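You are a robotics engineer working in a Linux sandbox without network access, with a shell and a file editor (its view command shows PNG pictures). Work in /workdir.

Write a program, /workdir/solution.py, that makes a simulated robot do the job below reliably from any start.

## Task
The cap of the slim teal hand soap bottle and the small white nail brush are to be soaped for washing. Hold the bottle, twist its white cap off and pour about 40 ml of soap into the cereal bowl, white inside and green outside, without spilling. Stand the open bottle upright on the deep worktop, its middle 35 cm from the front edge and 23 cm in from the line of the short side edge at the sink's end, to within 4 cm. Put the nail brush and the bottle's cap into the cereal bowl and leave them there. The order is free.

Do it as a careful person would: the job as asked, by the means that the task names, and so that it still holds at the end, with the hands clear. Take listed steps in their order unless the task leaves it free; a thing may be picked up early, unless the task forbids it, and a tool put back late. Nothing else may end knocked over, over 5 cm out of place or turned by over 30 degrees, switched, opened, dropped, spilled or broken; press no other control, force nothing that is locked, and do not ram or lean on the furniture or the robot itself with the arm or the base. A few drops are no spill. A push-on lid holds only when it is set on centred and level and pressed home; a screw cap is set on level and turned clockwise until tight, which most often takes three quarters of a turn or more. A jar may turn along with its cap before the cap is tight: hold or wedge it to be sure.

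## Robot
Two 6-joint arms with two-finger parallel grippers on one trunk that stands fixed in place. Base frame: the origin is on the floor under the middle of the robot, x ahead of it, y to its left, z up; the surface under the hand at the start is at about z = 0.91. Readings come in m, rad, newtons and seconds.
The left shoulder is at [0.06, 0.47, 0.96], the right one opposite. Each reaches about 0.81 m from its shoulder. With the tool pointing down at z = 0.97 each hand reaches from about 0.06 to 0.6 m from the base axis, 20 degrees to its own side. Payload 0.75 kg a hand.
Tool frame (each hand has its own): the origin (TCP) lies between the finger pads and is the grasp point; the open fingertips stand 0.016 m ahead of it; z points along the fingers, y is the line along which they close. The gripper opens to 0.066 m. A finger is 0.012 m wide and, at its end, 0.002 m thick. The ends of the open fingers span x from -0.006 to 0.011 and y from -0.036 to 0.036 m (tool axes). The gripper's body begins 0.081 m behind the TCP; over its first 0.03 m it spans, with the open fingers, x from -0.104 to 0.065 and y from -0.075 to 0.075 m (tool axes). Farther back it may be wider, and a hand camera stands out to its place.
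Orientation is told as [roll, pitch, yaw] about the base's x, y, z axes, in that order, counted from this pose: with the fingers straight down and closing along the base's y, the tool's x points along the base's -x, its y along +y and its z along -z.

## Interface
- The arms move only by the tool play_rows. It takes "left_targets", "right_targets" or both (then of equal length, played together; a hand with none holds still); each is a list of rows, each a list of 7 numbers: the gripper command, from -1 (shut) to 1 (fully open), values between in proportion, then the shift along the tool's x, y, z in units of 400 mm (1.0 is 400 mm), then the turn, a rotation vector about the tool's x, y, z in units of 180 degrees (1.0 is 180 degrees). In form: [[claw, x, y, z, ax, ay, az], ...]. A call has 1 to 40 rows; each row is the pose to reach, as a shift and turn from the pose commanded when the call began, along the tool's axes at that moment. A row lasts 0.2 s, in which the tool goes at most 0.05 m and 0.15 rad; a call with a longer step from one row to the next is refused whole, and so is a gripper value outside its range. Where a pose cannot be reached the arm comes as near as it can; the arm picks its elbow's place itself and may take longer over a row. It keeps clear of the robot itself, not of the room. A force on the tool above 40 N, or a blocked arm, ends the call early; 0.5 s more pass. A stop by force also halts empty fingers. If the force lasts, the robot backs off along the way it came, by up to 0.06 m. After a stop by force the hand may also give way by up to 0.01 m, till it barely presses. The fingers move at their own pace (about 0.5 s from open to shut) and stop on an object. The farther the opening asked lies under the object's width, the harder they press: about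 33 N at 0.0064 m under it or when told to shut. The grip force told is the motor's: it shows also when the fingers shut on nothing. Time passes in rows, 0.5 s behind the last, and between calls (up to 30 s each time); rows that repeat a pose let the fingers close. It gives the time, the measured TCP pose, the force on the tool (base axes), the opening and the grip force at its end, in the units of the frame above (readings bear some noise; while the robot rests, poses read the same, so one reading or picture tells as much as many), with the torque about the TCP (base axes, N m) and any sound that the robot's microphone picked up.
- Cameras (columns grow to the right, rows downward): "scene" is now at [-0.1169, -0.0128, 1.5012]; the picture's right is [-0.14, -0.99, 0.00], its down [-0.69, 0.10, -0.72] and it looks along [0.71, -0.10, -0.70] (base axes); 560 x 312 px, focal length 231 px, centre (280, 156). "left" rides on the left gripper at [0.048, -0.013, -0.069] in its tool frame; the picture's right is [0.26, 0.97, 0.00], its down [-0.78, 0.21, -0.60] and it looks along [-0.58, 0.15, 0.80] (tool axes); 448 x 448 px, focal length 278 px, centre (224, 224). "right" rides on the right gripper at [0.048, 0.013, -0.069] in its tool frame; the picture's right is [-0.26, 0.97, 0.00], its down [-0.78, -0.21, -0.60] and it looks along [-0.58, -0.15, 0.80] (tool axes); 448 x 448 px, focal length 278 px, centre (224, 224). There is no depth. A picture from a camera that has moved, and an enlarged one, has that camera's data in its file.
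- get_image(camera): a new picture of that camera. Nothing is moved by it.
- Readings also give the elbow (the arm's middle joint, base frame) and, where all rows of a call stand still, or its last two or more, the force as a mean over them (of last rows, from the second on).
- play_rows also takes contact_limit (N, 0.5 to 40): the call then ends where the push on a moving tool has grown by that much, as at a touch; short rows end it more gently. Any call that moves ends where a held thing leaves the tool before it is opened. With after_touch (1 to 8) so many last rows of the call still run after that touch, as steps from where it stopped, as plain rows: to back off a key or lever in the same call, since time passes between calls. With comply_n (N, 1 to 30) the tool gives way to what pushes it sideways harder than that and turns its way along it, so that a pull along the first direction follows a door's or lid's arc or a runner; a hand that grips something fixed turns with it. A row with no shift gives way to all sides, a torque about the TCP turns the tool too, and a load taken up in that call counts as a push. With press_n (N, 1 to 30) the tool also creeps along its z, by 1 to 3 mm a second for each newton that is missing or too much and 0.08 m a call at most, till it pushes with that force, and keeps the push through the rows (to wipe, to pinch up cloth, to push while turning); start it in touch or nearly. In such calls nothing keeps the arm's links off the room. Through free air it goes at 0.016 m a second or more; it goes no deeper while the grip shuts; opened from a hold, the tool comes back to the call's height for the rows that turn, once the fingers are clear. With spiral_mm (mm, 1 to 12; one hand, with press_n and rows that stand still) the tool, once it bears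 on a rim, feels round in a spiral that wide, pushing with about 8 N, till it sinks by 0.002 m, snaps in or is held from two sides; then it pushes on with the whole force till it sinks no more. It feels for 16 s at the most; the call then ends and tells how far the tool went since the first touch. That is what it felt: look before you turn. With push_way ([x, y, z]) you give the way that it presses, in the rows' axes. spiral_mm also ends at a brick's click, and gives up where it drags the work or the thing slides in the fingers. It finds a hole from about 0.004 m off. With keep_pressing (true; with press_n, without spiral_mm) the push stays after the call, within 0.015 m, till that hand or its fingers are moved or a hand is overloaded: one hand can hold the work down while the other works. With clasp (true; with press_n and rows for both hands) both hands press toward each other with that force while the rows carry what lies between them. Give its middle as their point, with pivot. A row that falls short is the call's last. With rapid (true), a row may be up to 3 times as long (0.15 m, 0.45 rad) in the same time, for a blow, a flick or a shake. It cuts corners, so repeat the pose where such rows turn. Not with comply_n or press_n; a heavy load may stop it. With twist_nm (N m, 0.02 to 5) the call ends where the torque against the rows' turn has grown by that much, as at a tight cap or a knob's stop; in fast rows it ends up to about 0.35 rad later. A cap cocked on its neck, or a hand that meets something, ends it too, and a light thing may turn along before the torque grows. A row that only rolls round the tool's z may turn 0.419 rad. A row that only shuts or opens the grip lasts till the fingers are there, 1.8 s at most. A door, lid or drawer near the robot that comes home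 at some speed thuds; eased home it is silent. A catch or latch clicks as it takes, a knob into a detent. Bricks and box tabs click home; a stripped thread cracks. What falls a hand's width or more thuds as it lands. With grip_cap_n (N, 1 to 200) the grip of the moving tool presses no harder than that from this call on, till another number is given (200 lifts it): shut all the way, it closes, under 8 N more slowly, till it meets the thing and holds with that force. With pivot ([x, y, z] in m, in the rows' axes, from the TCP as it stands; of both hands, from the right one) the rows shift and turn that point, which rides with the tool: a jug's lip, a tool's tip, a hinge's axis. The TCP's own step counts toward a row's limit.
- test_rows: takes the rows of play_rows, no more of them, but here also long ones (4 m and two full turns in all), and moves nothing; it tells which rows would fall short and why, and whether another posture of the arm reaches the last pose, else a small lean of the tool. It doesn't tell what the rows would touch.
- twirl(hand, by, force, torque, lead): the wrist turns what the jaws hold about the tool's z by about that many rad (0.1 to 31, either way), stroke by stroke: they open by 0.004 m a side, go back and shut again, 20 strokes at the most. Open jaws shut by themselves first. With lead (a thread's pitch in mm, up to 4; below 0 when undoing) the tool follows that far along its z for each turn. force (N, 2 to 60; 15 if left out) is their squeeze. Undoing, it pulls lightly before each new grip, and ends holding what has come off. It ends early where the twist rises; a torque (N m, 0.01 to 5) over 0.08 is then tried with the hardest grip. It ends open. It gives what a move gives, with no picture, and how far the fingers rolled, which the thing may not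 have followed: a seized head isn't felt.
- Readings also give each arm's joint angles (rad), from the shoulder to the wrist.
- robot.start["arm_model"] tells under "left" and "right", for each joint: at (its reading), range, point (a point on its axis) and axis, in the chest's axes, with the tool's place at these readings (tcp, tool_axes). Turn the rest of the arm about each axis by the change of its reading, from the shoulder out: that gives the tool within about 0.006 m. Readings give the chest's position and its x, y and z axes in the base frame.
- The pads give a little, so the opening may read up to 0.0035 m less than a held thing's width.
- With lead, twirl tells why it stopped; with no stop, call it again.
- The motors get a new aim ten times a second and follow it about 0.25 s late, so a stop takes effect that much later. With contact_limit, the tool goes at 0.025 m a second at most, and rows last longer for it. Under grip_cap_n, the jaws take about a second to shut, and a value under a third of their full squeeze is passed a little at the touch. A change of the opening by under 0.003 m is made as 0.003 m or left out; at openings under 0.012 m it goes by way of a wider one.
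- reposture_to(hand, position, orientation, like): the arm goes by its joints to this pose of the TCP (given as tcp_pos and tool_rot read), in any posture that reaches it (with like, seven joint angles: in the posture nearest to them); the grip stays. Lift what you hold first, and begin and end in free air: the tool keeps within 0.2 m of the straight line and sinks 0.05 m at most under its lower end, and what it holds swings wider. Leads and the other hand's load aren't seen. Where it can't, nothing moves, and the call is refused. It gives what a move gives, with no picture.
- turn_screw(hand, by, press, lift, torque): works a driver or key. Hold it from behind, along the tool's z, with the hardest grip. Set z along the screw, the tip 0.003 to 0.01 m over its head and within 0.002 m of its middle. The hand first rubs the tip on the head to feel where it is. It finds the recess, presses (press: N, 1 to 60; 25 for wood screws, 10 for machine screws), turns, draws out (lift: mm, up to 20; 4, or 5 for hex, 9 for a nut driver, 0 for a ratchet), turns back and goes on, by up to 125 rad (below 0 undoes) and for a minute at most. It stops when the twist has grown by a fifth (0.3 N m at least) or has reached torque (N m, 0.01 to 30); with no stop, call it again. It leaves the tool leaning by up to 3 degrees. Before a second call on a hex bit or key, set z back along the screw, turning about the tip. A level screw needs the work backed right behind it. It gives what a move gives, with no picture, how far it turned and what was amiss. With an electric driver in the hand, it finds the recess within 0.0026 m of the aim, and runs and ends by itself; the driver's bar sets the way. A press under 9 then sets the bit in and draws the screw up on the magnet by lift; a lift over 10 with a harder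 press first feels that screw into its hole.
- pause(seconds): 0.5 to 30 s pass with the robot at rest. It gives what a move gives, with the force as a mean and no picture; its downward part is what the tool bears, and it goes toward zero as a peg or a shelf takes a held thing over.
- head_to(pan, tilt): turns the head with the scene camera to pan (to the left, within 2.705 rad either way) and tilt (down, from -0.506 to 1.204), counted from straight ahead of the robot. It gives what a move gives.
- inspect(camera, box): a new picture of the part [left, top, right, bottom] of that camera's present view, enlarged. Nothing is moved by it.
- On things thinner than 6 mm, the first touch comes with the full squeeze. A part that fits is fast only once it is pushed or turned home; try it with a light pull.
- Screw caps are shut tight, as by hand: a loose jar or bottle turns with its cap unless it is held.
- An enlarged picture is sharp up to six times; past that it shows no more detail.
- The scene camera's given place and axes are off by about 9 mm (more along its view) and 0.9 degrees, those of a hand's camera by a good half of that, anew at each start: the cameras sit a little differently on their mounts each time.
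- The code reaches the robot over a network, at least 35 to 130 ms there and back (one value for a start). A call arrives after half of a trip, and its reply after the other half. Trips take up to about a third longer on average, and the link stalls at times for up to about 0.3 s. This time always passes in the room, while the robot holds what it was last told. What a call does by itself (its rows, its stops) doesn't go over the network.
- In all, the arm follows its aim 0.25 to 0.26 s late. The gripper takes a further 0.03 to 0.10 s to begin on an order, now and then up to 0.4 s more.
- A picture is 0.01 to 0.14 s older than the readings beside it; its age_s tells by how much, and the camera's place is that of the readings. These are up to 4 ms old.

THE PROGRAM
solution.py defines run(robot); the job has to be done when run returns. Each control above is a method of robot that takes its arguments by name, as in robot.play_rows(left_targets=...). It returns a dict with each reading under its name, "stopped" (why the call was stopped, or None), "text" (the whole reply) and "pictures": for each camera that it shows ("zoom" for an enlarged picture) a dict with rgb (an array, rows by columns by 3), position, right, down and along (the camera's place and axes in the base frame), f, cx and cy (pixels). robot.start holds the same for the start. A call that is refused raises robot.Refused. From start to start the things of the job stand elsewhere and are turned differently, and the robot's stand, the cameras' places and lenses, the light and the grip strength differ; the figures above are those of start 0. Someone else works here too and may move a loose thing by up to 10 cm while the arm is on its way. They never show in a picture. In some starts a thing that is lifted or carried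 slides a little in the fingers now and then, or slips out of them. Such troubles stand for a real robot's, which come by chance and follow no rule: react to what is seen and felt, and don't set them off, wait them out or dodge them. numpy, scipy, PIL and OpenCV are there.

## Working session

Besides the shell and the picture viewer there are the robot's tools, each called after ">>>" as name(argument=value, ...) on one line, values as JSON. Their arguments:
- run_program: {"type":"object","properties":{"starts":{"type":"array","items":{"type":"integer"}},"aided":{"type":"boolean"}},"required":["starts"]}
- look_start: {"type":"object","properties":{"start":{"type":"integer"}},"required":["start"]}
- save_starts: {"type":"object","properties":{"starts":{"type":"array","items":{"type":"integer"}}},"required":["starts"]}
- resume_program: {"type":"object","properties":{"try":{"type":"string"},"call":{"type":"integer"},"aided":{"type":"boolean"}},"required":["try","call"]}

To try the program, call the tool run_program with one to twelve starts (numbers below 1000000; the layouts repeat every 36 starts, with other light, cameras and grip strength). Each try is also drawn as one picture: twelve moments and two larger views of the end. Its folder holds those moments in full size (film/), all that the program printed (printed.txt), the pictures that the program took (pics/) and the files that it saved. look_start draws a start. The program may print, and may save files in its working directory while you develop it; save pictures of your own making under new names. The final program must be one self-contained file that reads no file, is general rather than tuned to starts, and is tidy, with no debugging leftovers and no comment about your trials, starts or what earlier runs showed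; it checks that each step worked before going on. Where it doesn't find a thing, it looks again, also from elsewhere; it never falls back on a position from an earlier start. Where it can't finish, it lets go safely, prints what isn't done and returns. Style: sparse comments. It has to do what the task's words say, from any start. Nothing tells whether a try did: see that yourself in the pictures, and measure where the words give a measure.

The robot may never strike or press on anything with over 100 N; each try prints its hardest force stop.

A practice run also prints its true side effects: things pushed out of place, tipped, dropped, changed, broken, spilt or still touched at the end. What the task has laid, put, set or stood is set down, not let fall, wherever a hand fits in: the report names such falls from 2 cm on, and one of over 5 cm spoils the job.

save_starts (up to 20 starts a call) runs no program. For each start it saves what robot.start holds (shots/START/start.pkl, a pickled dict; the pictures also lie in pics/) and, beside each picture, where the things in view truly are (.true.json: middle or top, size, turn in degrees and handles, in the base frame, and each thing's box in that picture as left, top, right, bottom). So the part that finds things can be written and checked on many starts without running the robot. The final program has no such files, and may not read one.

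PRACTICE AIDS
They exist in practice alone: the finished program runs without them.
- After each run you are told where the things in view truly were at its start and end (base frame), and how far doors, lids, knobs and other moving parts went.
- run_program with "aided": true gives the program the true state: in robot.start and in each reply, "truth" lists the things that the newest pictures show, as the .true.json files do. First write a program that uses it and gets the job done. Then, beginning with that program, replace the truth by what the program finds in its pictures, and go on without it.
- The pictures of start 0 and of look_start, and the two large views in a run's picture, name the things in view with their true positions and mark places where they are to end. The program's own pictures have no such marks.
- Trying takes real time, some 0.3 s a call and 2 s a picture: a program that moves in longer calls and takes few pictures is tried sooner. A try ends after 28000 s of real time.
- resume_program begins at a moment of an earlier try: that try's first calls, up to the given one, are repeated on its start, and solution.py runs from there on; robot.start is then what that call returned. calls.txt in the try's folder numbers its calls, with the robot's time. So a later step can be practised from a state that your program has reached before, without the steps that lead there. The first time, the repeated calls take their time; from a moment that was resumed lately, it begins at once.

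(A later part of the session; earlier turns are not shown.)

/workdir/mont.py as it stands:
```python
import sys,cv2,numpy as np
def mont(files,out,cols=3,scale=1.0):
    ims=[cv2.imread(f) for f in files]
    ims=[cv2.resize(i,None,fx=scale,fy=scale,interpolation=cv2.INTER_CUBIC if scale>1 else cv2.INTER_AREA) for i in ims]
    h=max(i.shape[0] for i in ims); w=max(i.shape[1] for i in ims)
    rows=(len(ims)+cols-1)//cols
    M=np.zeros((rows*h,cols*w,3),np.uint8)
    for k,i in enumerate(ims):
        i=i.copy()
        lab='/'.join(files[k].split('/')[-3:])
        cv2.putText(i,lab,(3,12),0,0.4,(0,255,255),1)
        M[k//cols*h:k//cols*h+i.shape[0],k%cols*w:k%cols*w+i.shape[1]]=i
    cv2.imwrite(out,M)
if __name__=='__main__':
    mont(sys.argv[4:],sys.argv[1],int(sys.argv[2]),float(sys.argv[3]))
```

```bash
cd /workdir && cat src/i_job.py src/x_dev.py
```

```text
# ---------------------------------------------------------------- the job

SIGHTS = np.array([PARK, [0.15, -0.35, 1.85, 0.9, 0.9, -0.6], [0.3, -0.45, 1.95, 0.0, 0.45, 1.2],
                   [0.2, -0.3, 2.2, -0.9, -0.6, 0.8], [0.0, -0.5, 2.3, 0.0, -0.5, -0.5]])
HEAD_POSES = ((0.0, 0.75), (-0.3, 0.85), (0.25, 0.65))
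LEAST_WIDTH = 0.016


class Job:
    def __init__(self, robot):
        self.body = Body(robot)
        self.arms, self.eyes = self.body.arms, Eyes(self.body)
        self.bowl, self.bottle, self.cap, self.brush = Bowl(), Bottle(), Cap(), Brush()
        self.room = Room(self.arms, self.bowl, [self.bottle, self.cap, self.brush])
        self.plan = Planner(self.room, self.eyes)
        self.ready, self.poured, self.flow_tilt = False, 0.0, np.radians(56)

    # ------------------------------------------------------------ getting about

    def go(self, hand, q):
        if np.abs(q - self.arms[hand].aim).max() > 1e-3 or not self.arms[hand].in_step:
            self.body.follow(hand, self.room.route(hand, q), 0.05 if self.bottle.hand == hand else 0.08)

    def park(self, *hands):
        for hand in hands:
            if self.bottle.hand != hand:
                self.go(hand, PARK)

    def leave(self, hand):
        """Backs out of a tight place."""
        arm = self.arms[hand]
        poses, arm.way_out = arm.way_out, []
        if poses:
            self.body.move(hand, *poses, step=0.015)

    # ------------------------------------------------------------ looking

    def masked(self, view, thing):
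        """The evidence for a thing, with the other things of the job blanked out."""
        others = [t for t in self.room.standing_things(thing) + [self.bowl] if t is not thing and t.pose
                  and view.shows(t.pose.apply(t.middle), -view.size[0] / 3)]
        covered = cv2.dilate(view.mask([part for t in others for part in t.parts_at(t.pose)]), np.ones((3, 3)))
        return np.where(covered > 0, UNSEEN, thing.evidence(view))

    def spot(self, view, thing, near, reach):
        """The thing's pose in this view, within reach of a place, or None."""
        score, pose = search(view, self.masked(view, thing), thing, near, reach, 0.004, thing.yaws)
        pose, share = fit_standing(view, thing.evidence(view), thing, pose)
        return pose if score * share > 0.3 and thing.plausible(view, pose) else None

    def spot_from_head(self, thing, near, reach=0.04):
        return self.spot(self.eyes.zoom(near + thing.middle, 0.42), thing, near, reach)

    def scan(self, view, thing):
        """Tries the likeliest places of the work area that this view shows."""
        evidence, corner = self.masked(view, thing), self.room.corner
        tiles = grid(corner + 0.06, corner + [WORK_DEPTH - 0.05, WORK_WIDTH, 0], 0.125).reshape(-1, 3)
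        found = [search(view, evidence, thing, tile, 0.064, 0.008, thing.yaws) for tile in tiles]
        found = sorted((f for f in found if f[0] > 0.2 and thing.plausible(view, f[1])), key=lambda f: -f[0])
        for _, rough in found[:4]:
            pose = self.spot(view, thing, rough.p, 0.04) if view.close else self.spot_from_head(thing, rough.p)
            if pose:
                return pose

    def scan_from_head(self, thing):
        return self.scan(self.eyes.zoom(self.room.corner + [0.25, 0.3, 0.03], 0.95), thing)

    def look_from_hand(self, hand, point, yaw=None):
        way = self.plan.viewpoint(hand, point, bearing(point - SHOULDER[hand]) if yaw is None else yaw)
        if way:
            self.park(OTHER[hand])
            self.go(hand, way.joints[0])
            return self.eyes.look(hand)

    def sightings(self, thing):
        """Where it was; all over the worktop; with the arms out of the way; from the hands."""
        if thing.pose:
            yield self.spot_from_head(thing, thing.pose.p)
        yield self.scan_from_head(thing)
        if self.ready:
            self.park(*HANDS)
            yield self.scan_from_head(thing)
            for hand, y in product(HANDS, (0.15, 0.4)):
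                view = not self.room.load(hand) and self.look_from_hand(hand, self.room.corner + [0.22, y, 0.03])
                yield view and self.scan(view, thing)

    def find(self, thing):
        pose = next((pose for pose in self.sightings(thing) if pose), None)
        if not pose:
            raise Trouble(f"the {thing.name} can't be seen")
        thing.seen_at(pose)

    def glance(self, *things):
        """Follows things that may have been moved; one that doesn't show is taken to be hidden."""
        for thing in things:
            pose = (thing.pose and self.spot_from_head(thing, thing.pose.p)) or self.scan_from_head(thing)
            if pose:
                thing.seen_at(pose)

    def confirm(self, thing, hand):
        """Sees the thing from the hand, or else from the head, close to where it should be."""
        pose = self.spot(self.eyes.look(hand), thing, thing.pose.p, 0.02) or self.spot_from_head(thing, thing.pose.p, 0.02)
        if not pose or span(pose.p, thing.pose.p) > 0.022:
            raise Trouble(f"the {thing.name} isn't where it was")
        thing.seen_at(pose)

    def follow_rim(self, view):
        """Refits the bowl, of which much may be hidden; tells whether it still stands there."""
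        pose, share = fit_standing(view, self.bowl.evidence(view), self.bowl, self.bowl.pose)
        if share > 0.3:
            self.bowl.pose = pose
        return share > 0.3

    # ------------------------------------------------------------ getting ready

    def survey(self):
        for hand in HANDS:
            self.body.reposture(hand, PARK)
        for pan, tilt in HEAD_POSES:
            corner = find_corner(self.eyes.face(pan, tilt))
            if corner is not None:
                break
        else:
            raise Trouble("the worktop's corner can't be seen")
        self.room.corner = corner
        self.glance(self.bowl, self.bottle, self.brush)
        self.room.chart(self.eyes.whole, corner)

    def calibrate(self, hand):
        """Finds the joints' offsets and the camera's place from pictures of the room."""
        arm, shots = self.arms[hand], []
        for q in SIGHTS:
            self.go(hand, q)
            shots.append((arm.joints() - arm.zero, self.eyes.raw(hand)))
            if len(shots) == 1:
                tool = arm.reading()
        zero, turned = fit_joint_zeros(hand, shots)
        arm.aim, arm.zero = arm.aim + zero - arm.zero, zero
        self.eyes.mount[hand] = Pose(fit_mount([view for _, view in shots], tool), turned)

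    def align_head(self):
        """Shifts the head's camera so that it sees the bowl where the hands see it."""
        shifts = []
        for hand in HANDS:
            view = self.bowl.pose and self.look_from_hand(hand, self.bowl.pose.p + RIM_HEIGHT * UP)
            pose = view and self.spot(view, self.bowl, self.bowl.pose.p, 0.025)
            if pose and span(pose.p, self.bowl.pose.p) < 0.025:
                shifts.append(pose.p - self.bowl.pose.p)
        shift = np.sum(shifts, 0) / (len(shifts) + 0.4) * np.ones(3)
        self.eyes.shift_head(shift)
        for thing in (self.bowl, self.bottle, self.brush):
            thing.pose = thing.pose and thing.pose.shifted(shift)
        self.room.chart(self.eyes.whole, self.room.corner + shift)

    def prepare(self):
        self.survey()
        for hand in HANDS:
            self.calibrate(hand)
            self.park(hand)
        self.align_head()
        self.ready = True

    # ------------------------------------------------------------ picking and placing

    def pick(self, thing, hand, options):
        body, arm = self.body, self.arms[hand]
        self.park(OTHER[hand])
        picks = self.plan.picks(thing, thing.pose, hand, options)
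        if picks and thing is self.bottle:
            view = self.look_from_hand(hand, thing.pose.apply(thing.middle), bearing(picks[0][0].poses.R[0, :, 2]))
            thing.seen_at(view and self.spot(view, thing, thing.pose.p, 0.04) or thing.pose)
            picks = self.plan.picks(thing, thing.pose, hand, options)
        if not picks:
            raise Trouble(f"the {hand} hand has no way to take the {thing.name}")
        way, grasp = picks[0]
        body.set_grip(hand, thing.opening)
        self.go(hand, way.joints[0])
        arm.way_out = [way.poses[0]]
        body.settle(hand, 0.003)
        for back in (0.04, 0.0):
            self.confirm(thing, hand)
            tool = thing.pose * grasp.tool
            body.move(hand, tool.backed(back + 0.03), tool.backed(back))
            body.settle(hand)
        if not LEAST_WIDTH < body.set_grip(hand, 0.0) < 0.036:
            raise Trouble(f"the fingers didn't shut well on the {thing.name}")
        thing.hand, thing.hold, arm.way_out = hand, grasp.hold, [tool.shifted(LIFT * UP)]
        self.leave(hand)
        self.check_hold(thing)

    def check_hold(self, thing):
        if self.arms[thing.hand].width() < LEAST_WIDTH:
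            raise Trouble(f"the {thing.name} has slipped out")

    def put_down(self, thing, way):
        body, hand = self.body, thing.hand
        tool = way.poses[-1].shifted(-LIFT * UP)
        self.park(OTHER[hand])
        self.go(hand, way.joints[-1])
        body.settle(hand)
        self.check_hold(thing)
        self.arms[hand].way_out = [way.poses[-1]]
        body.move(hand, tool.shifted(0.012 * UP))
        body.move(hand, tool.shifted(-0.005 * UP), step=0.004)
        thing.pose, thing.hand = self.plan.left_at(thing, tool * thing.hold), None
        self.arms[hand].way_out = [tool.shifted(0.003 * UP), way.poses[0]]
        body.set_grip(hand, thing.opening)
        self.leave(hand)

    def takers(self, thing, finish, options, hands=HANDS):
        """For each hand, the grasps with which it can finish, as {(hand, kind): score}."""
        ways = {(hand, kind): finish(hand, thing, grasp.hold)
                for hand in hands for kind, grasp in {g.kind: g for g in options}.items()}
        return {key: way.score for key, way in ways.items() if way}

    def set_aside(self, thing, finish, options):
        """Puts a held thing down where the hand that can best finish with it can take it."""
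        scores = self.takers(thing, finish, options)
        for slack in (0.25, 2.0):
            takers = [(hand, [g for g in options if scores.get((hand, g.kind), -9) > max(scores.values(), default=0) - slack])
                      for hand in HANDS]
            way = self.plan.aside(thing.hand, thing, thing.hold, takers if scores else [(thing.hand, thing.grasps)])
            if way:
                return self.put_down(thing, way)
        raise Trouble(f"there is no place to put the {thing.name} down")

    def fetch(self, thing, finish, options):
        """Gets the thing into a hand that can finish with it, by way of the worktop if need be; gives that way."""
        for relays in range(3):
            if not thing.hand:
                self.find(thing)
            scores = self.takers(thing, finish, options)
            if not scores:
                raise Trouble(f"no hand has a way to finish with the {thing.name}")
            enough = min(max(scores.values()) - 0.3, 0.1) - relays
            if not thing.hand:
                self.pick(thing, *self.choose_pick(thing, {key for key in scores if scores[key] > enough}, scores))
            way = any(thing.hold is g.hold for g in options) or thing is self.cap
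            way = way and finish(thing.hand, thing, thing.hold)
            if way and way.score > enough:
                return way
            self.set_aside(thing, finish, options)
        raise Trouble(f"the {thing.name} can't be brought where it has to go")

    def choose_pick(self, thing, finishing, scores):
        """A free hand and its grasps: such as can finish, or else any that lift the thing."""
        picks = [pick for hand in HANDS if not self.room.load(hand)
                 for pick in self.plan.picks(thing, thing.pose, hand, thing.grasps)]
        if not picks:
            raise Trouble(f"no hand has a way to take the {thing.name}")

        def worth(pick):
            way, key = pick[0], (pick[0].hand, pick[1].kind)
            return min(way.score, 0.6) * 2 + (1 + 0.5 * scores[key] if key in finishing else 0) + 0.1 * way.score

        way, grasp = max(picks, key=worth)
        direct = (way.hand, grasp.kind) in finishing
        return way.hand, [g for g in thing.grasps if not direct or (way.hand, g.kind) in finishing]

    # ------------------------------------------------------------ the cap

    def reach_cap(self, hand, seat):
        """Brings the open fingers down round the cap, by sight; gives the tool's pose there."""
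        body = self.body
        self.arms[hand].way_out = [seat.backed(0.06)]
        for back in (0.03, 0.0):
            body.settle(hand)
            shift, share = fit_cap(self.eyes.look(hand), seat * CAP_GRASP.inv() * CAP_SEAT)
            if share < 0.4:
                raise Trouble("the cap can't be seen on the bottle")
            seat = seat.shifted(shift)
            body.move(hand, seat.backed(back + 0.025), seat.backed(back), step=0.008)
        body.settle(hand)
        return seat

    def uncap(self):
        body, bottle = self.body, self.bottle
        self.find(self.bowl)
        self.fetch(bottle, self.plan.pour, POURING_GRASPS)
        holder, hand = bottle.hand, OTHER[bottle.hand]
        way = self.plan.uncap(holder, bottle, bottle.hold)
        if not way:
            raise Trouble("there is no room to unscrew the cap")
        self.park(hand)
        self.go(holder, way.joints[0])
        body.settle(holder)
        self.check_hold(bottle)
        body.set_grip(hand, 0.054)
        self.go(hand, way.poses.joints[0])
        seat = self.reach_cap(hand, way.poses.poses)

        def rolled(angle, back=0.0):
            return (seat * Pose(np.zeros(3), turn(UP, angle))).backed(back)

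        def apart():
            return (self.arms[holder].pose().p - self.arms[hand].pose().p) @ seat.R[:, 2]

        for stroke in range(9):
            rise = min(0.001 * stroke, 0.003)
            if not 0.021 < body.set_grip(hand, 0.0) < 0.03:
                raise Trouble("the fingers didn't shut well on the cap")
            body.move(hand, rolled(-CAP_STROKE, rise + 0.001), angle=0.12)
            self.arms[hand].way_out = [rolled(-CAP_STROKE, 0.06)]
            if stroke:
                before = apart()
                body.move(hand, rolled(-CAP_STROKE, rise + 0.022), step=0.006)
                if apart() - before > 0.012:
                    break
                body.move(hand, rolled(-CAP_STROKE, rise))
            body.set_grip(hand, CAP_OPENING)
            body.move(hand, rolled(CAP_STROKE, rise), angle=0.14)
            body.settle(hand, 0.002, 1)
            self.arms[hand].way_out = [rolled(CAP_STROKE, 0.06)]
        else:
            raise Trouble("the cap doesn't come off")
        if self.arms[hand].width() < LEAST_WIDTH:
            raise Trouble("the fingers slid off the cap")
        bottle.lose_cap()
        self.cap.hand, self.cap.hold = hand, CAP_GRASP.inv() * CAP_SEAT
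        self.leave(hand)

    # ------------------------------------------------------------ the soap

    def gauge(self):
        """The millilitres in the bowl, or None where the arms hide the puddle."""
        view = self.eyes.zoom(self.bowl.pose.p + 0.04 * UP, 0.3)
        if not self.follow_rim(view):
            raise Trouble("the bowl isn't where it was")
        bottle = self.arms[self.bottle.hand].pose() * self.bottle.hold if self.bottle.hand else self.bottle.pose
        hidden = cv2.dilate(view.mask(self.bottle.parts_at(bottle)), np.ones((25, 25))) > 0
        return soap_in_bowl(view, self.bowl.pose, hidden)

    def pour(self):
        body, bottle = self.body, self.bottle
        if self.cap.hand:
            self.park(self.cap.hand)
        self.find(self.bowl)
        way = self.fetch(bottle, self.plan.pour, POURING_GRASPS)
        hand, arm, bowl = bottle.hand, self.arms[bottle.hand], self.bowl.pose
        self.park(OTHER[hand])
        self.go(hand, way.joints[0])
        body.settle(hand, 0.003)
        self.check_hold(bottle)
        tilt = 0.0

        def tip(to, step):
            nonlocal tilt
            tilts = np.linspace(tilt, to, int(abs(to - tilt) / step) + 2)[1:]
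            back = pouring(bowl, bottle.hold, way.poses, np.linspace(to, 0, 8))
            arm.way_out, tilt = [back[k] for k in range(1, 8)], to
            body.play(hand, solve_arm(hand, pouring(bowl, bottle.hold, way.poses, tilts), arm.aim[4]))

        tip(np.radians(45), 0.08)
        body.settle(hand, 0.003)
        tip(self.flow_tilt, 0.04)
        before, then = self.poured, body.state["time_s"]
        for _ in range(150):
            body.call("pause", seconds=0.7)
            ml = self.gauge()
            if ml is None or span(self.bowl.pose.p, bowl.p) > 0.02:
                raise Trouble("the puddle can't be watched")
            flow = max(ml - before, 0) / (body.state["time_s"] - then)
            self.poured, before, then = ml, ml, body.state["time_s"]
            missing = DOSE_ML - ml - 1.0 * flow
            if missing < 1.0 or tilt > POUR_TILTS[-1]:
                break
            if flow < missing / 12:
                self.flow_tilt = tilt - np.radians(1)
                tip(tilt + np.radians(1.5 if ml < 1 else np.clip(missing / 25, 0.3, 1.0)), 0.04)
        tip(tilt - np.radians(25), 0.12)
        body.call("pause", seconds=2.0)
        tip(0.0, 0.08)
        arm.way_out = []
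        body.call("pause", seconds=2.0)
        self.poured = self.gauge() or self.poured

    # ------------------------------------------------------------ putting things in their places

    def goal(self):
        return self.room.corner + GOAL_FROM_CORNER

    def goal_crowded(self):
        """Whether the bottle at its place would hem in a thing that has yet to be taken."""
        return any(span(thing.pose.p, self.goal()) < 0.15 for thing in self.room.standing_things(self.bottle))

    def stand_bottle(self):
        bottle = self.bottle
        self.glance(self.bowl, *self.room.standing_things(bottle))
        way = bottle.hand and not self.goal_crowded() and self.plan.to_goal(bottle.hand, bottle, bottle.hold)
        if bottle.hand and not (way and way.score > 0.1):
            return self.set_aside(bottle, self.plan.to_goal, BODY_GRASPS)
        self.put_down(bottle, way or self.fetch(bottle, self.plan.to_goal, BODY_GRASPS))
        self.park(*HANDS)
        self.find(bottle)

    def sink(self, thing):
        """Lays a thing in the bowl."""
        body = self.body
        self.glance(self.bowl, *self.room.standing_things(thing))
        way = self.fetch(thing, self.plan.into_bowl, thing.grasps)
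        hand, planned = thing.hand, self.bowl.pose.p
        self.park(OTHER[hand])
        self.go(hand, way.joints[0])
        body.settle(hand)
        self.check_hold(thing)
        if not self.follow_rim(self.eyes.look(hand)) and not self.follow_rim(self.eyes.zoom(planned + 0.04 * UP, 0.3)):
            raise Trouble("the bowl isn't where it was")
        poses = way.poses.shifted(self.bowl.pose.p - planned)
        self.arms[hand].way_out = [poses[0]]
        body.move(hand, poses[0], poses[-1].shifted(0.012 * UP))
        body.settle(hand, 0.002, 2)
        body.move(hand, poses[-1], step=0.005)
        self.check_hold(thing)
        thing.sunk_at, thing.hand, thing.pose = poses[-1] * thing.hold, None, None
        body.set_grip(hand, BOWL_OPENING)
        self.leave(hand)
        self.eyes.look(hand)

    # ------------------------------------------------------------ the order of things

    def bottle_placed(self):
        bottle = self.bottle
        return not bottle.capped and not bottle.hand and bottle.pose and span(bottle.pose.p, self.goal()) < 0.032

    def undone(self):
        """What is left to do, most pressing first, as (words, step) pairs."""
        bottle, cap, brush = self.bottle, self.cap, self.brush
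        steps = [("looking round", not self.ready, self.prepare),
                 ("unscrewing the cap", bottle.capped, self.uncap),
                 ("pouring the soap", self.poured < DOSE_ML - 5, self.pour)]
        left = [(words, step) for words, due, step in steps if due]
        last = [("standing the bottle in its place", bottle, self.stand_bottle),
                ("putting the cap in the bowl", cap, lambda: self.sink(cap)),
                ("putting the nail brush in the bowl", brush, lambda: self.sink(brush))]
        last = [entry for entry in last if not (self.bottle_placed() if entry[1] is bottle else entry[1].sunk_at)]
        last.sort(key=lambda entry: (not entry[1].hand, entry[1] is bottle and self.ready and self.goal_crowded()))
        return left, [(words, step) for words, _, step in last]

    def recover(self):
        """Lets go of what isn't properly held and backs both hands out."""
        for hand in sorted(HANDS, key=lambda h: self.bottle.hand == h):
            arm, load = self.arms[hand], self.room.load(hand)
            if load and arm.width() < LEAST_WIDTH:
                load[0].hand, load[0].pose = None, self.plan.left_at(load[0], arm.pose() * load[1])
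            if not self.room.load(hand) and arm.opening() < BOWL_OPENING:
                self.body.set_grip(hand, 0.054)
            if not arm.in_step:
                self.body.reposture(hand, arm.joints())
            self.leave(hand)

    def run(self):
        failures = Counter()
        for _ in range(40):
            first, last = self.undone()
            steps = [step for step in first[:1] or last if failures[step[0]] < 5]
            if not steps:
                break
            words, step = min(steps, key=lambda step: failures[step[0]] // 2)
            try:
                self.recover()
                step()
            except Trouble as trouble:
                failures[words] += 1
                print(f"Trouble in {words}: {trouble}")
        self.recover()
        self.park(*HANDS)
        for words, _ in sum(self.undone(), []):
            print("Not done:", words)


def run(robot):
    Job(robot).run()


# ======== development logging ========
import pickle, time, traceback
np.set_printoptions(suppress=True, linewidth=200, precision=3)
NAMES = {'bottle': 'hand soap bottle', 'cap': 'lid', 'nail brush': 'nail brush', 'bowl': 'cereal bowl'}
DEV = dict(n=0, truth={}, job=None, log=[], when={})
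def say(*a):
    j = DEV['job']; print('[%3d %5.1f]' % (DEV['n'], j.body.state['time_s']), *a)
def tr(name): return DEV['truth'].get(NAMES[name])
def err(thing, pose):
    t = tr(thing.name)
    if not t or not pose: return ''
    return 'err %s yaw %.0f' % (np.round((pose.p - t['centre'])[:2] * 1000), np.degrees(wrap(pose.yaw() - np.radians(t['yaw']), np.pi)) if len(thing.yaws) > 1 else 0)
_call = Body.call
def call(self, control, **kw):
    DEV['n'] += 1
    r = _call(self, control, **kw)
    j = DEV['job']
    if r.get('stopped') or 'out of reach' in r.get('text', '') or 'sound' in r or 'heard' in r.get('text',''):
        say('!!', control, r.get('stopped'), [l for l in r['text'].split('\n') if not l.startswith(('left_', 'right_', 'chest', 'head', 'time'))])
    if control in ('get_image', 'inspect'):
        for t in r.get('truth', []):
            if t['name'] in NAMES.values():
                th = next(x for x in (j.bottle, j.cap, j.brush, j.bowl) if NAMES[x.name] == t['name'])
                old = DEV['truth'].get(t['name']); DEV['truth'][t['name']] = t
                hand = th.hand or (th is j.cap and j.bottle.capped and j.bottle.hand)
                if th.hand:
                    P = j.arms[th.hand].pose(); mid = {'bottle': .081, 'cap': .0075, 'nail brush': .019}[th.name]
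                    d = (np.array(t['centre']) - (P * th.hold).apply(mid * UP)) @ P.R * 1000
                    tilt = np.degrees(np.arccos((P * th.hold).R[2, 2]))
                    last = DEV['when'].get(th.name)
                    if last is None or np.abs(last - d).max() > 2.5:
                        say('   held', th.name, 'off (tool axes)', np.round(d), 'tilt true/own', t['tilt'], round(tilt), 'w', j.arms[th.hand].width()); DEV['when'][th.name] = d
                elif old and not hand and th.name not in DEV['when'] and (np.abs(np.array(old['centre']) - t['centre']).max() > 0.003 or abs(old['tilt'] - t['tilt']) > 3):
                    say('   MOVED', th.name, old['centre'], '->', t['centre'], 'yaw', old['yaw'], t['yaw'], 'tilt', t['tilt'])
                elif not hand and th.name in DEV['when']:
                    del DEV['when'][th.name]; say('   left', th.name, t['centre'], 'yaw', t['yaw'], 'tilt', t['tilt'], 'meant', (th.pose or th.sunk_at).p)
    return r
Body.call = call
def wrapped(cls, name, fmt=None):
    f = getattr(cls, name)
    def g(self, *a, **k):
        if not fmt: say('>', name, *[getattr(x, 'name', x if isinstance(x, str) else '%.2f' % x.score if isinstance(x, Way) else '') for x in a])
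        r = f(self, *a, **k)
        if fmt: fmt(self, r, *a)
        return r
    setattr(cls, name, g)
for n in ('prepare', 'pick', 'put_down', 'set_aside', 'uncap', 'pour', 'stand_bottle', 'sink'): wrapped(Job, n)
_search, _fit, _fitcap = search, fit_standing, fit_cap
def search(*a):
    r = _search(*a); DEV['score'] = r[0]; return r
def fit_standing(*a):
    r = _fit(*a); DEV['share'], DEV['fit'] = r[1], r[0]; return r
def keep(kind, view, **k):
    DEV['log'].append(dict(kind=kind, n=DEV['n'], rgb=view.rgb.astype(np.uint8), f=view.f, centre=view.centre, pose=(view.pose.p, view.pose.R), close=view.close,
                           tint=view.tint, truth=dict(DEV['truth']), **k))
_grade = View.grade
def grade(self, tint):
    self.tint = tint; return _grade(self, tint)
View.grade = grade
def fit_cap(view, seat):
    r = _fitcap(view, seat); t = tr('cap')
    say('   cap shift', np.round(r[0] @ seat.R * 1000, 1), 'share %.2f' % r[1], 'err', t and np.round((seat.apply(.0075 * UP) + r[0] - t['centre']) @ seat.R * 1000))
    keep('cap', view, seat=(seat.p, seat.R), shift=r[0]); return r
def _spot(self, r, view, thing, near, reach):
    say('   spot', thing.name, 'hand' if view.close else 'head', 'OK' if r else 'no', 'score %.2f share %.2f' % (DEV['score'], DEV['share']), 'shift', np.round((DEV['fit'].p - near)[:2] * 1000), err(thing, DEV['fit']))
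    keep('spot', view, thing=thing.name, near=near, reach=reach, fit=(DEV['fit'].p, DEV['fit'].R), ok=bool(r), capped=self.bottle.capped)
wrapped(Job, 'spot', _spot)
def _rim(self, r, view):
    if view.close or not r: say('   rim', 'hand' if view.close else 'head', r, 'share %.2f' % DEV['share'], err(self.bowl, DEV['fit']))
    keep('rim', view, fit=(DEV['fit'].p, DEV['fit'].R))
wrapped(Job, 'follow_rim', _rim)
def _gauge(self, r):
    b = self.bottle
    say('   gauge', r and round(r, 1), 'tilt', b.hand and round(np.degrees(np.arccos((self.arms[b.hand].pose() * b.hold).R[2, 2])), 1), 'rim %.2f' % DEV['share'])
wrapped(Job, 'gauge', _gauge)
wrapped(Job, 'calibrate', lambda self, r, h: say('   zero', h, np.round(np.degrees(self.arms[h].zero), 1), 'mount', np.round(self.eyes.mount[h].p * 1000, 1)))
wrapped(Job, 'align_head', lambda self, r: say('   head shift', np.round(self.eyes.mount['scene'].p * 1000, 1), 'corner', self.room.corner, err(self.bowl, self.bowl.pose)))
wrapped(Body, 'set_grip', lambda self, r, h, w: w == 0 and say('   shut', h, r))
def run(robot):
    job = DEV['job'] = Job(robot)
    try:
        job.run()
        job.eyes.zoom(job.bowl.pose.p + 0.04 * UP, 0.3); job.eyes.look('scene')
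        say('END poured', job.poured, 'goal', job.goal(), {k: (t['centre'], t['tilt']) for k, t in DEV['truth'].items()})
    except Exception:
        traceback.print_exc(file=__import__('sys').stdout)
    pickle.dump(DEV['log'], open('log.pkl', 'wb'))
```

>>> run_program(starts=[0], aided=true)

```text
start 0: the program ran to its end; ended at 159 s after 128 calls; force stops 0; side effects: hand soap is still touched; picture: runs/015_start0/film.png
truly, at the start (base frame, m): hand soap bottle middle [0.559, 0.026, 0.991], turned -150.0 degrees; cereal bowl middle [0.348, -0.146, 0.944], turned -174.0 degrees; deep worktop top [0.64, 0.42, 0.91], turned -90.0 degrees; nail brush middle [0.459, 0.239, 0.929], turned -154.0 degrees; lid middle [0.559, 0.026, 1.068], turned -150.0 degrees; scrubbing brush middle [0.37, 0.443, 0.952], turned -90.0 degrees; mug middle [0.37, 0.582, 0.957], turned -90.0 degrees; mug middle [0.37, 0.732, 0.957], turned -90.0 degrees; potato middle [0.585, 0.335, 0.939], turned -70.0 degrees; side plate middle [0.613, 0.59, 0.92], turned -90.0 degrees; spoon middle [0.605, 0.447, 0.919], turned -10.0 degrees; cucumber end middle [0.575, 0.235, 0.933], turned -90.0 degrees; potato middle [0.66, 0.315, 0.939], turned -20.0 degrees
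truly, at the end (base frame, m): hand soap bottle middle [0.304, 0.201, 1.05], turned -91.0 degrees; cereal bowl middle [0.348, -0.146, 0.944], turned -174.0 degrees; deep worktop top [0.64, 0.42, 0.91], turned -90.0 degrees; nail brush middle [0.459, 0.239, 0.929], turned -154.0 degrees; lid middle [0.306, 0.217, 1.126], turned 45.0 degrees; scrubbing brush middle [0.37, 0.443, 0.952], turned -90.0 degrees; mug middle [0.37, 0.582, 0.957], turned -90.0 degrees; cucumber end middle [0.575, 0.235, 0.933], turned -90.0 degrees; carrot top middle [0.6, 0.19, 0.933], turned -90.0 degrees; potato middle [0.585, 0.335, 0.939], turned -70.0 degrees; mug middle [0.37, 0.732, 0.957], turned -90.0 degrees; plastic board middle [0.63, 0.26, 0.915], turned -90.0 degrees; squeezed lime half middle [0.65, 0.225, 0.932], turned -90.0 degrees; cutlery drawer middle [0.469, 0.053, 0.758], slid to 0.0 (shut 0.0, open 0.42); potato middle [0.66, 0.315, 0.939], turned -20.0 degrees; side plate middle [0.613, 0.59, 0.92], turned -90.0 degrees
truly, parts that move: cutlery drawer slides from 0 (shut) to 420 (open) mm: 0 at the start, 0 to 0 on the way, 0 at the end
-1. -1.] yaw 0
[102 132.1]    spot bowl head no score 0.27 share 0.17 shift [ 2. 12.] err [226. 302.] yaw 0
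[103 132.1]    spot bowl head no score 0.26 share 0.17 shift [-6. -0.] err [226. 303.] yaw 0
[104 136.2] !! play_rows None ['left hand out of reach, approached as far as the arm can: row 14 (row 14: the arm would meet the other arm; short by 0.028 m and 0.035 rad)', "left joints allow a turn about the tool's z of: [0.0, -2.094]"]
Trouble in unscrewing the cap: the left arm stopped short (out of reach)
[105 137.1] > uncap
[106 137.1]    spot bowl head no score 0.35 share 0.50 shift [-0.  0.] err [-1. -1.] yaw 0
[108 137.1]    spot bowl head no score 0.34 share 0.51 shift [ 2. -1.] err [-1. -1.] yaw 0
[111 141.1]    spot bowl head no score 0.35 share 0.52 shift [ 2. -1.] err [-1. -1.] yaw 0
[112 141.1]    spot bowl head no score 0.27 share 0.16 shift [2. 8.] err [225. 299.] yaw 0
[113 141.1]    spot bowl head no score 0.27 share 0.17 shift [-5. -2.] err [226. 301.] yaw 0
[114 145.3] !! play_rows None ['left hand out of reach, approached as far as the arm can: row 14 (row 14: the arm would meet the other arm; short by 0.027 m and 0.035 rad)', "left joints allow a turn about the tool's z of: [0.175, -2.094]"]
Trouble in unscrewing the cap: the left arm stopped short (out of reach)
[115 146.1] > uncap
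[116 146.1]    spot bowl head no score 0.34 share 0.50 shift [-0.  0.] err [-1. -1.] yaw 0
[118 146.1]    spot bowl head no score 0.35 share 0.51 shift [ 2. -1.] err [-1. -1.] yaw 0
[121 150.1]    spot bowl head no score 0.35 share 0.51 shift [ 2. -1.] err [-1. -1.] yaw 0
[122 150.1]    spot bowl head no score 0.27 share 0.11 shift [3. 9.] err [227. 299.] yaw 0
[123 150.1]    spot bowl head no score 0.27 share 0.16 shift [-6.  0.] err [226. 303.] yaw 0
[124 154.3] !! play_rows None ['left hand out of reach, approached as far as the arm can: row 14 (row 14: the arm would meet the other arm; short by 0.028 m and 0.035 rad)', "left joints allow a turn about the tool's z of: [0.175, -2.094]"]
Trouble in unscrewing the cap: the left arm stopped short (out of reach)
Not done: unscrewing the cap
Not done: pouring the soap
Not done: standing the bottle in its place
Not done: putting the cap in the bowl
Not done: putting the nail brush in the bowl
[128 158.8] END poured 0.0 goal [0.603 0.    0.91 ] {'hand soap bottle': ([0.304, 0.201, 1.05], 12), 'cereal bowl': ([0.348, -0.146, 0.944], 0), 'nail brush': ([0.459, 0.239, 0.929], 0), 'lid': ([0.306, 0.217, 1.126], 12)}
```

```bash
cd /workdir && head -c 7000 runs/015_start0/printed.txt; ls runs/015_start0 runs/015_start0/pics | head -80
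```

```text
[  2   1.6] > prepare
[  8   6.2]    spot bowl head OK score 0.91 share 1.00 shift [ 1. -1.] err [ 4. -5.] yaw 0
[ 10   6.2]    spot bottle head OK score 0.81 share 0.99 shift [-1. -1.] err [ 1. -7.] yaw 1
[ 12   6.2]    spot nail brush head OK score 0.72 share 0.85 shift [-4. -2.] err [ 5. -8.] yaw 0
[ 21  20.9]    zero left [-0.9  0.   0.   2.6  1.4  2.5] mount [ 1.2 -1.7 -4.8]
[ 31  37.0]    zero right [ 0.1  0.1  0.1 -0.  -0.1  0.2] mount [-3.8  0.5  1.5]
[ 34  45.0]    spot bowl hand OK score 0.79 share 0.92 shift [-10.   4.] err [-6. -1.] yaw 0
[ 37  52.1]    spot bowl hand OK score 0.79 share 0.91 shift [-4.  6.] err [0. 1.] yaw 0
[ 37  52.1]    head shift [-4.1  3.8 -4.1] corner [ 0.253 -0.23   0.91 ] err [-2. -1.] yaw 0
[ 37  52.1] > uncap
[ 38  52.1]    spot bowl head OK score 0.91 share 0.99 shift [ 1. -0.] err [-1. -1.] yaw 0
[ 39  52.1]    spot bottle head OK score 0.82 share 0.99 shift [0. 0.] err [-4. -3.] yaw 1
[ 39  52.1] > pick bottle right 
[ 41  56.9]    spot bottle hand OK score 0.62 share 0.79 shift [3. 4.] err [-1.  1.] yaw -2
[ 45  62.0]    spot bottle hand no score 0.38 share 0.55 shift [22.  1.] err [20.  2.] yaw -24
[ 46  62.0]    spot bottle head OK score 0.65 share 0.80 shift [-5. -4.] err [-6. -3.] yaw 0
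[ 49  64.7]    spot bottle hand no score 0.34 share 0.40 shift [30. 11.] err [24.  8.] yaw 8
[ 50  64.7]    spot bottle head OK score 0.56 share 0.67 shift [1. 0.] err [-5. -3.] yaw 0
[ 53  69.0]    shut right 0.0286
[ 63  87.0]    held bottle off (tool axes) [ 0. -2.  3.] tilt true/own 11 11 w 0.0286
[ 63  87.0]    cap shift [-2.2 -2.4  1.6] share 0.96 err [-1. -5. -1.]
[ 66  89.7]    cap shift [ 1.2 -0.2 -1. ] share 0.61 err [ 1. -5. -3.]
[ 69  93.6]    shut left 0.0252
[ 74 102.5]    shut left 0.0249
[ 81 115.2]    shut left 0.0325
Trouble in unscrewing the cap: the fingers didn't shut well on the cap
[ 83 118.0] > uncap
[ 84 118.0]    spot bowl head no score 0.35 share 0.51 shift [-0.  0.] err [-1. -1.] yaw 0
[ 86 118.0]    spot bowl head no score 0.34 share 0.52 shift [ 2. -1.] err [-1. -1.] yaw 0
[ 87 118.0]    spot bowl head no score 0.27 share 0.16 shift [ 2. 13.] err [225. 303.] yaw 0
[ 88 118.0]    spot bowl head no score 0.27 share 0.18 shift [2. 7.] err [226. 294.] yaw 0
[ 91 123.1]    spot bowl head no score 0.35 share 0.52 shift [ 2. -1.] err [-1. -1.] yaw 0
[ 92 123.1]    spot bowl head no score 0.27 share 0.16 shift [ 1. 10.] err [225. 300.] yaw 0
[ 93 123.1]    spot bowl head no score 0.27 share 0.15 shift [-6. -0.] err [225. 303.] yaw 0
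[ 94 127.2] !! play_rows None ['left hand out of reach, approached as far as the arm can: row 14 (row 14: the arm would meet the other arm; short by 0.028 m and 0.035 rad)', "left joints allow a turn about the tool's z of: [0.0, -2.094]"]
Trouble in unscrewing the cap: the left arm stopped short (out of reach)
[ 95 128.1] > uncap
[ 96 128.1]    spot bowl head no score 0.35 share 0.51 shift [-0.  0.] err [-1. -1.] yaw 0
[ 98 128.1]    spot bowl head no score 0.35 share 0.51 shift [ 2. -1.] err [-1. -1.] yaw 0
[101 132.1]    spot bowl head no score 0.34 share 0.51 shift [ 2. -1.] err [-1. -1.] yaw 0
[102 132.1]    spot bowl head no score 0.27 share 0.17 shift [ 2. 12.] err [226. 302.] yaw 0
[103 132.1]    spot bowl head no score 0.26 share 0.17 shift [-6. -0.] err [226. 303.] yaw 0
[104 136.2] !! play_rows None ['left hand out of reach, approached as far as the arm can: row 14 (row 14: the arm would meet the other arm; short by 0.028 m and 0.035 rad)', "left joints allow a turn about the tool's z of: [0.0, -2.094]"]
Trouble in unscrewing the cap: the left arm stopped short (out of reach)
[105 137.1] > uncap
[106 137.1]    spot bowl head no score 0.35 share 0.50 shift [-0.  0.] err [-1. -1.] yaw 0
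[108 137.1]    spot bowl head no score 0.34 share 0.51 shift [ 2. -1.] err [-1. -1.] yaw 0
[111 141.1]    spot bowl head no score 0.35 share 0.52 shift [ 2. -1.] err [-1. -1.] yaw 0
[112 141.1]    spot bowl head no score 0.27 share 0.16 shift [2. 8.] err [225. 299.] yaw 0
[113 141.1]    spot bowl head no score 0.27 share 0.17 shift [-5. -2.] err [226. 301.] yaw 0
[114 145.3] !! play_rows None ['left hand out of reach, approached as far as the arm can: row 14 (row 14: the arm would meet the other arm; short by 0.027 m and 0.035 rad)', "left joints allow a turn about the tool's z of: [0.175, -2.094]"]
Trouble in unscrewing the cap: the left arm stopped short (out of reach)
[115 146.1] > uncap
[116 146.1]    spot bowl head no score 0.34 share 0.50 shift [-0.  0.] err [-1. -1.] yaw 0
[118 146.1]    spot bowl head no score 0.35 share 0.51 shift [ 2. -1.] err [-1. -1.] yaw 0
[121 150.1]    spot bowl head no score 0.35 share 0.51 shift [ 2. -1.] err [-1. -1.] yaw 0
[122 150.1]    spot bowl head no score 0.27 share 0.11 shift [3. 9.] err [227. 299.] yaw 0
[123 150.1]    spot bowl head no score 0.27 share 0.16 shift [-6.  0.] err [226. 303.] yaw 0
[124 154.3] !! play_rows None ['left hand out of reach, approached as far as the arm can: row 14 (row 14: the arm would meet the other arm; short by 0.028 m and 0.035 rad)', "left joints allow a turn about the tool's z of: [0.175, -2.094]"]
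Trouble in unscrewing the cap: the left arm stopped short (out of reach)
Not done: unscrewing the cap
Not done: pouring the soap
Not done: standing the bottle in its place
Not done: putting the cap in the bowl
Not done: putting the nail brush in the bowl
[128 158.8] END poured 0.0 goal [0.603 0.    0.91 ] {'hand soap bottle': ([0.304, 0.201, 1.05], 12), 'cereal bowl': ([0.348, -0.146, 0.944], 0), 'nail brush': ([0.459, 0.239, 0.929], 0), 'lid': ([0.306, 0.217, 1.126], 12)}
runs/015_start0:
calls.txt
film
film.png
log.pkl
pics
printed.txt
solution.py

runs/015_start0/pics:
000_left.json
000_left.png
000_right.json
000_right.png
000_scene.json
000_scene.png
007_scene.json
007_scene.png
008_zoom.json
008_zoom.png
009_zoom.json
009_zoom.png
010_zoom.json
010_zoom.png
011_zoom.json
011_zoom.png
012_zoom.json
012_zoom.png
013_zoom.json
013_zoom.png
014_left.json
014_left.png
017_left.json
017_left.png
019_left.json
019_left.png
022_left.json
022_left.png
024_left.json
024_left.png
027_right.json
027_right.png
029_right.json
029_right.png
032_right.json
032_right.png
034_right.json
034_right.png
037_right.json
037_right.png
041_left.json
041_left.png
045_right.json
045_right.png
046_zoom.json
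046_zoom.png
047_zoom.json
047_zoom.png
049_right.json
049_right.png
054_right.json
054_right.png
055_zoom.json
055_zoom.png
059_right.json
059_right.png
060_zoom.json
060_zoom.png
076_left.json
076_left.png
079_left.json
079_left.png
102_zoom.json
102_zoom.png
103_zoom.json
103_zoom.png
104_zoom.json
104_zoom.png
105_zoom.json
105_zoom.png
```

View /workdir/runs/015_start0/film.png

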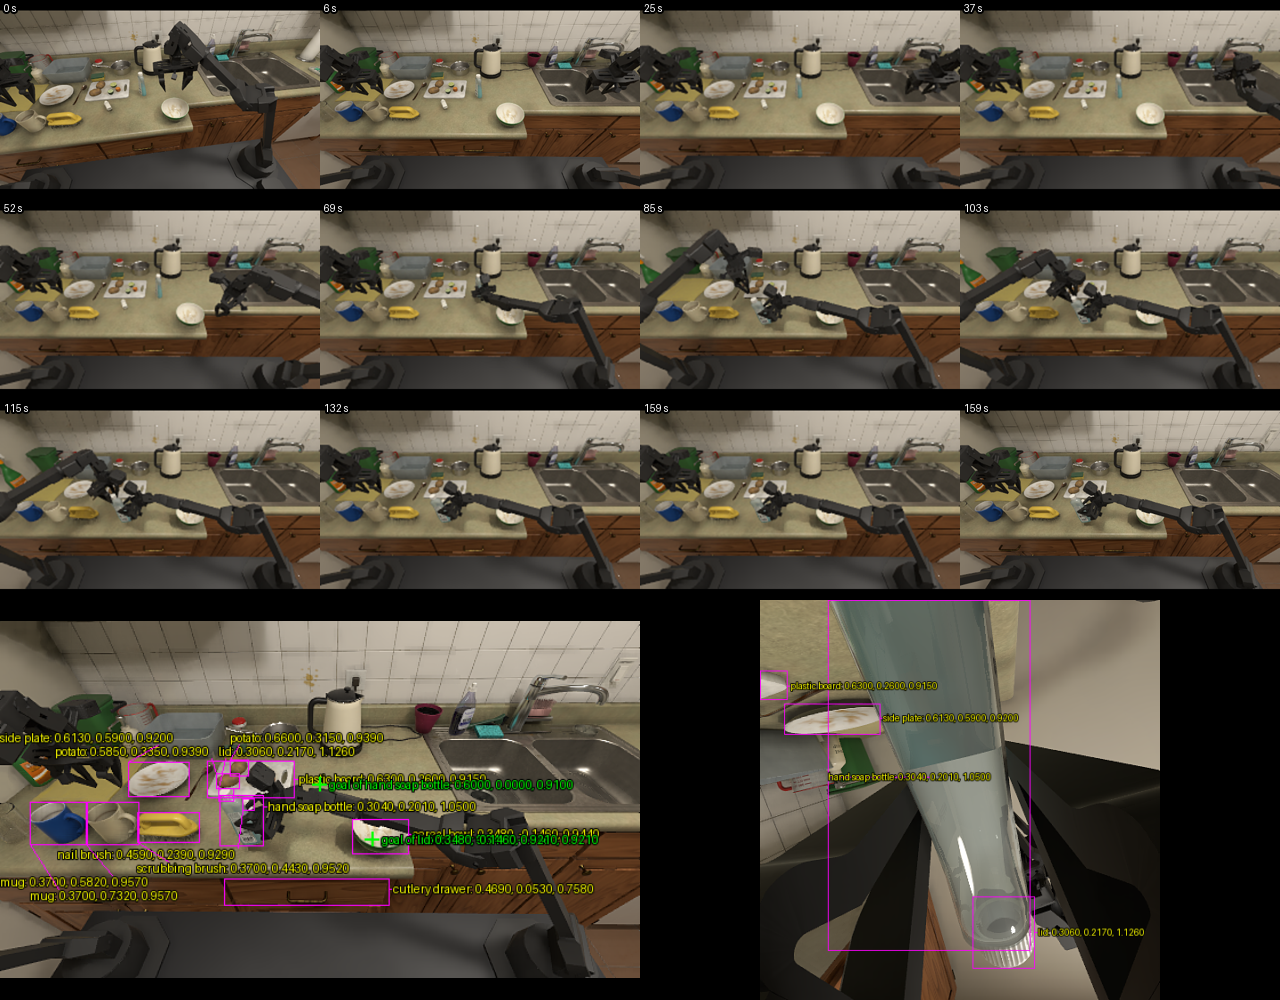

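```bash
cd /workdir && P=runs/015_start0/pics; python3 mont.py v/a.png 3 1 $P/049_right.png $P/054_right.png $P/059_right.png $P/076_left.png $P/079_left.png; ls runs/015_start0/film; sed -n 70,104p runs/015_start0/calls.txt | cut -c1-220
```

```text
00_0s.png
01_6s.png
02_25s.png
03_37s.png
04_52s.png
05_69s.png
06_85s.png
07_103s.png
08_115s.png
09_132s.png
10_159s.png
11_159s.png
70 95.6 s play_rows
71 96.9 s play_rows
72 99.9 s play_rows
73 100.8 s play_rows
74 102.5 s play_rows
75 105.9 s play_rows
76 107.4 s play_rows
77 108.4 s play_rows
78 109.7 s play_rows
79 112.7 s play_rows
80 113.6 s play_rows
81 115.2 s play_rows
82 116.5 s play_rows
83 118.0 s play_rows
84 118.1 s inspect
85 118.3 s inspect
86 118.5 s inspect
87 118.6 s inspect
88 118.8 s inspect
89 123.1 s play_rows
90 123.2 s inspect
91 123.4 s inspect
92 123.6 s inspect
93 123.7 s inspect
94 127.2 s play_rows
95 128.1 s reposture_to
96 128.2 s inspect
97 128.4 s inspect
98 128.6 s inspect
99 132.1 s play_rows
100 132.2 s inspect
101 132.4 s inspect
102 132.6 s inspect
103 132.7 s inspect
104 136.2 s play_rows
```

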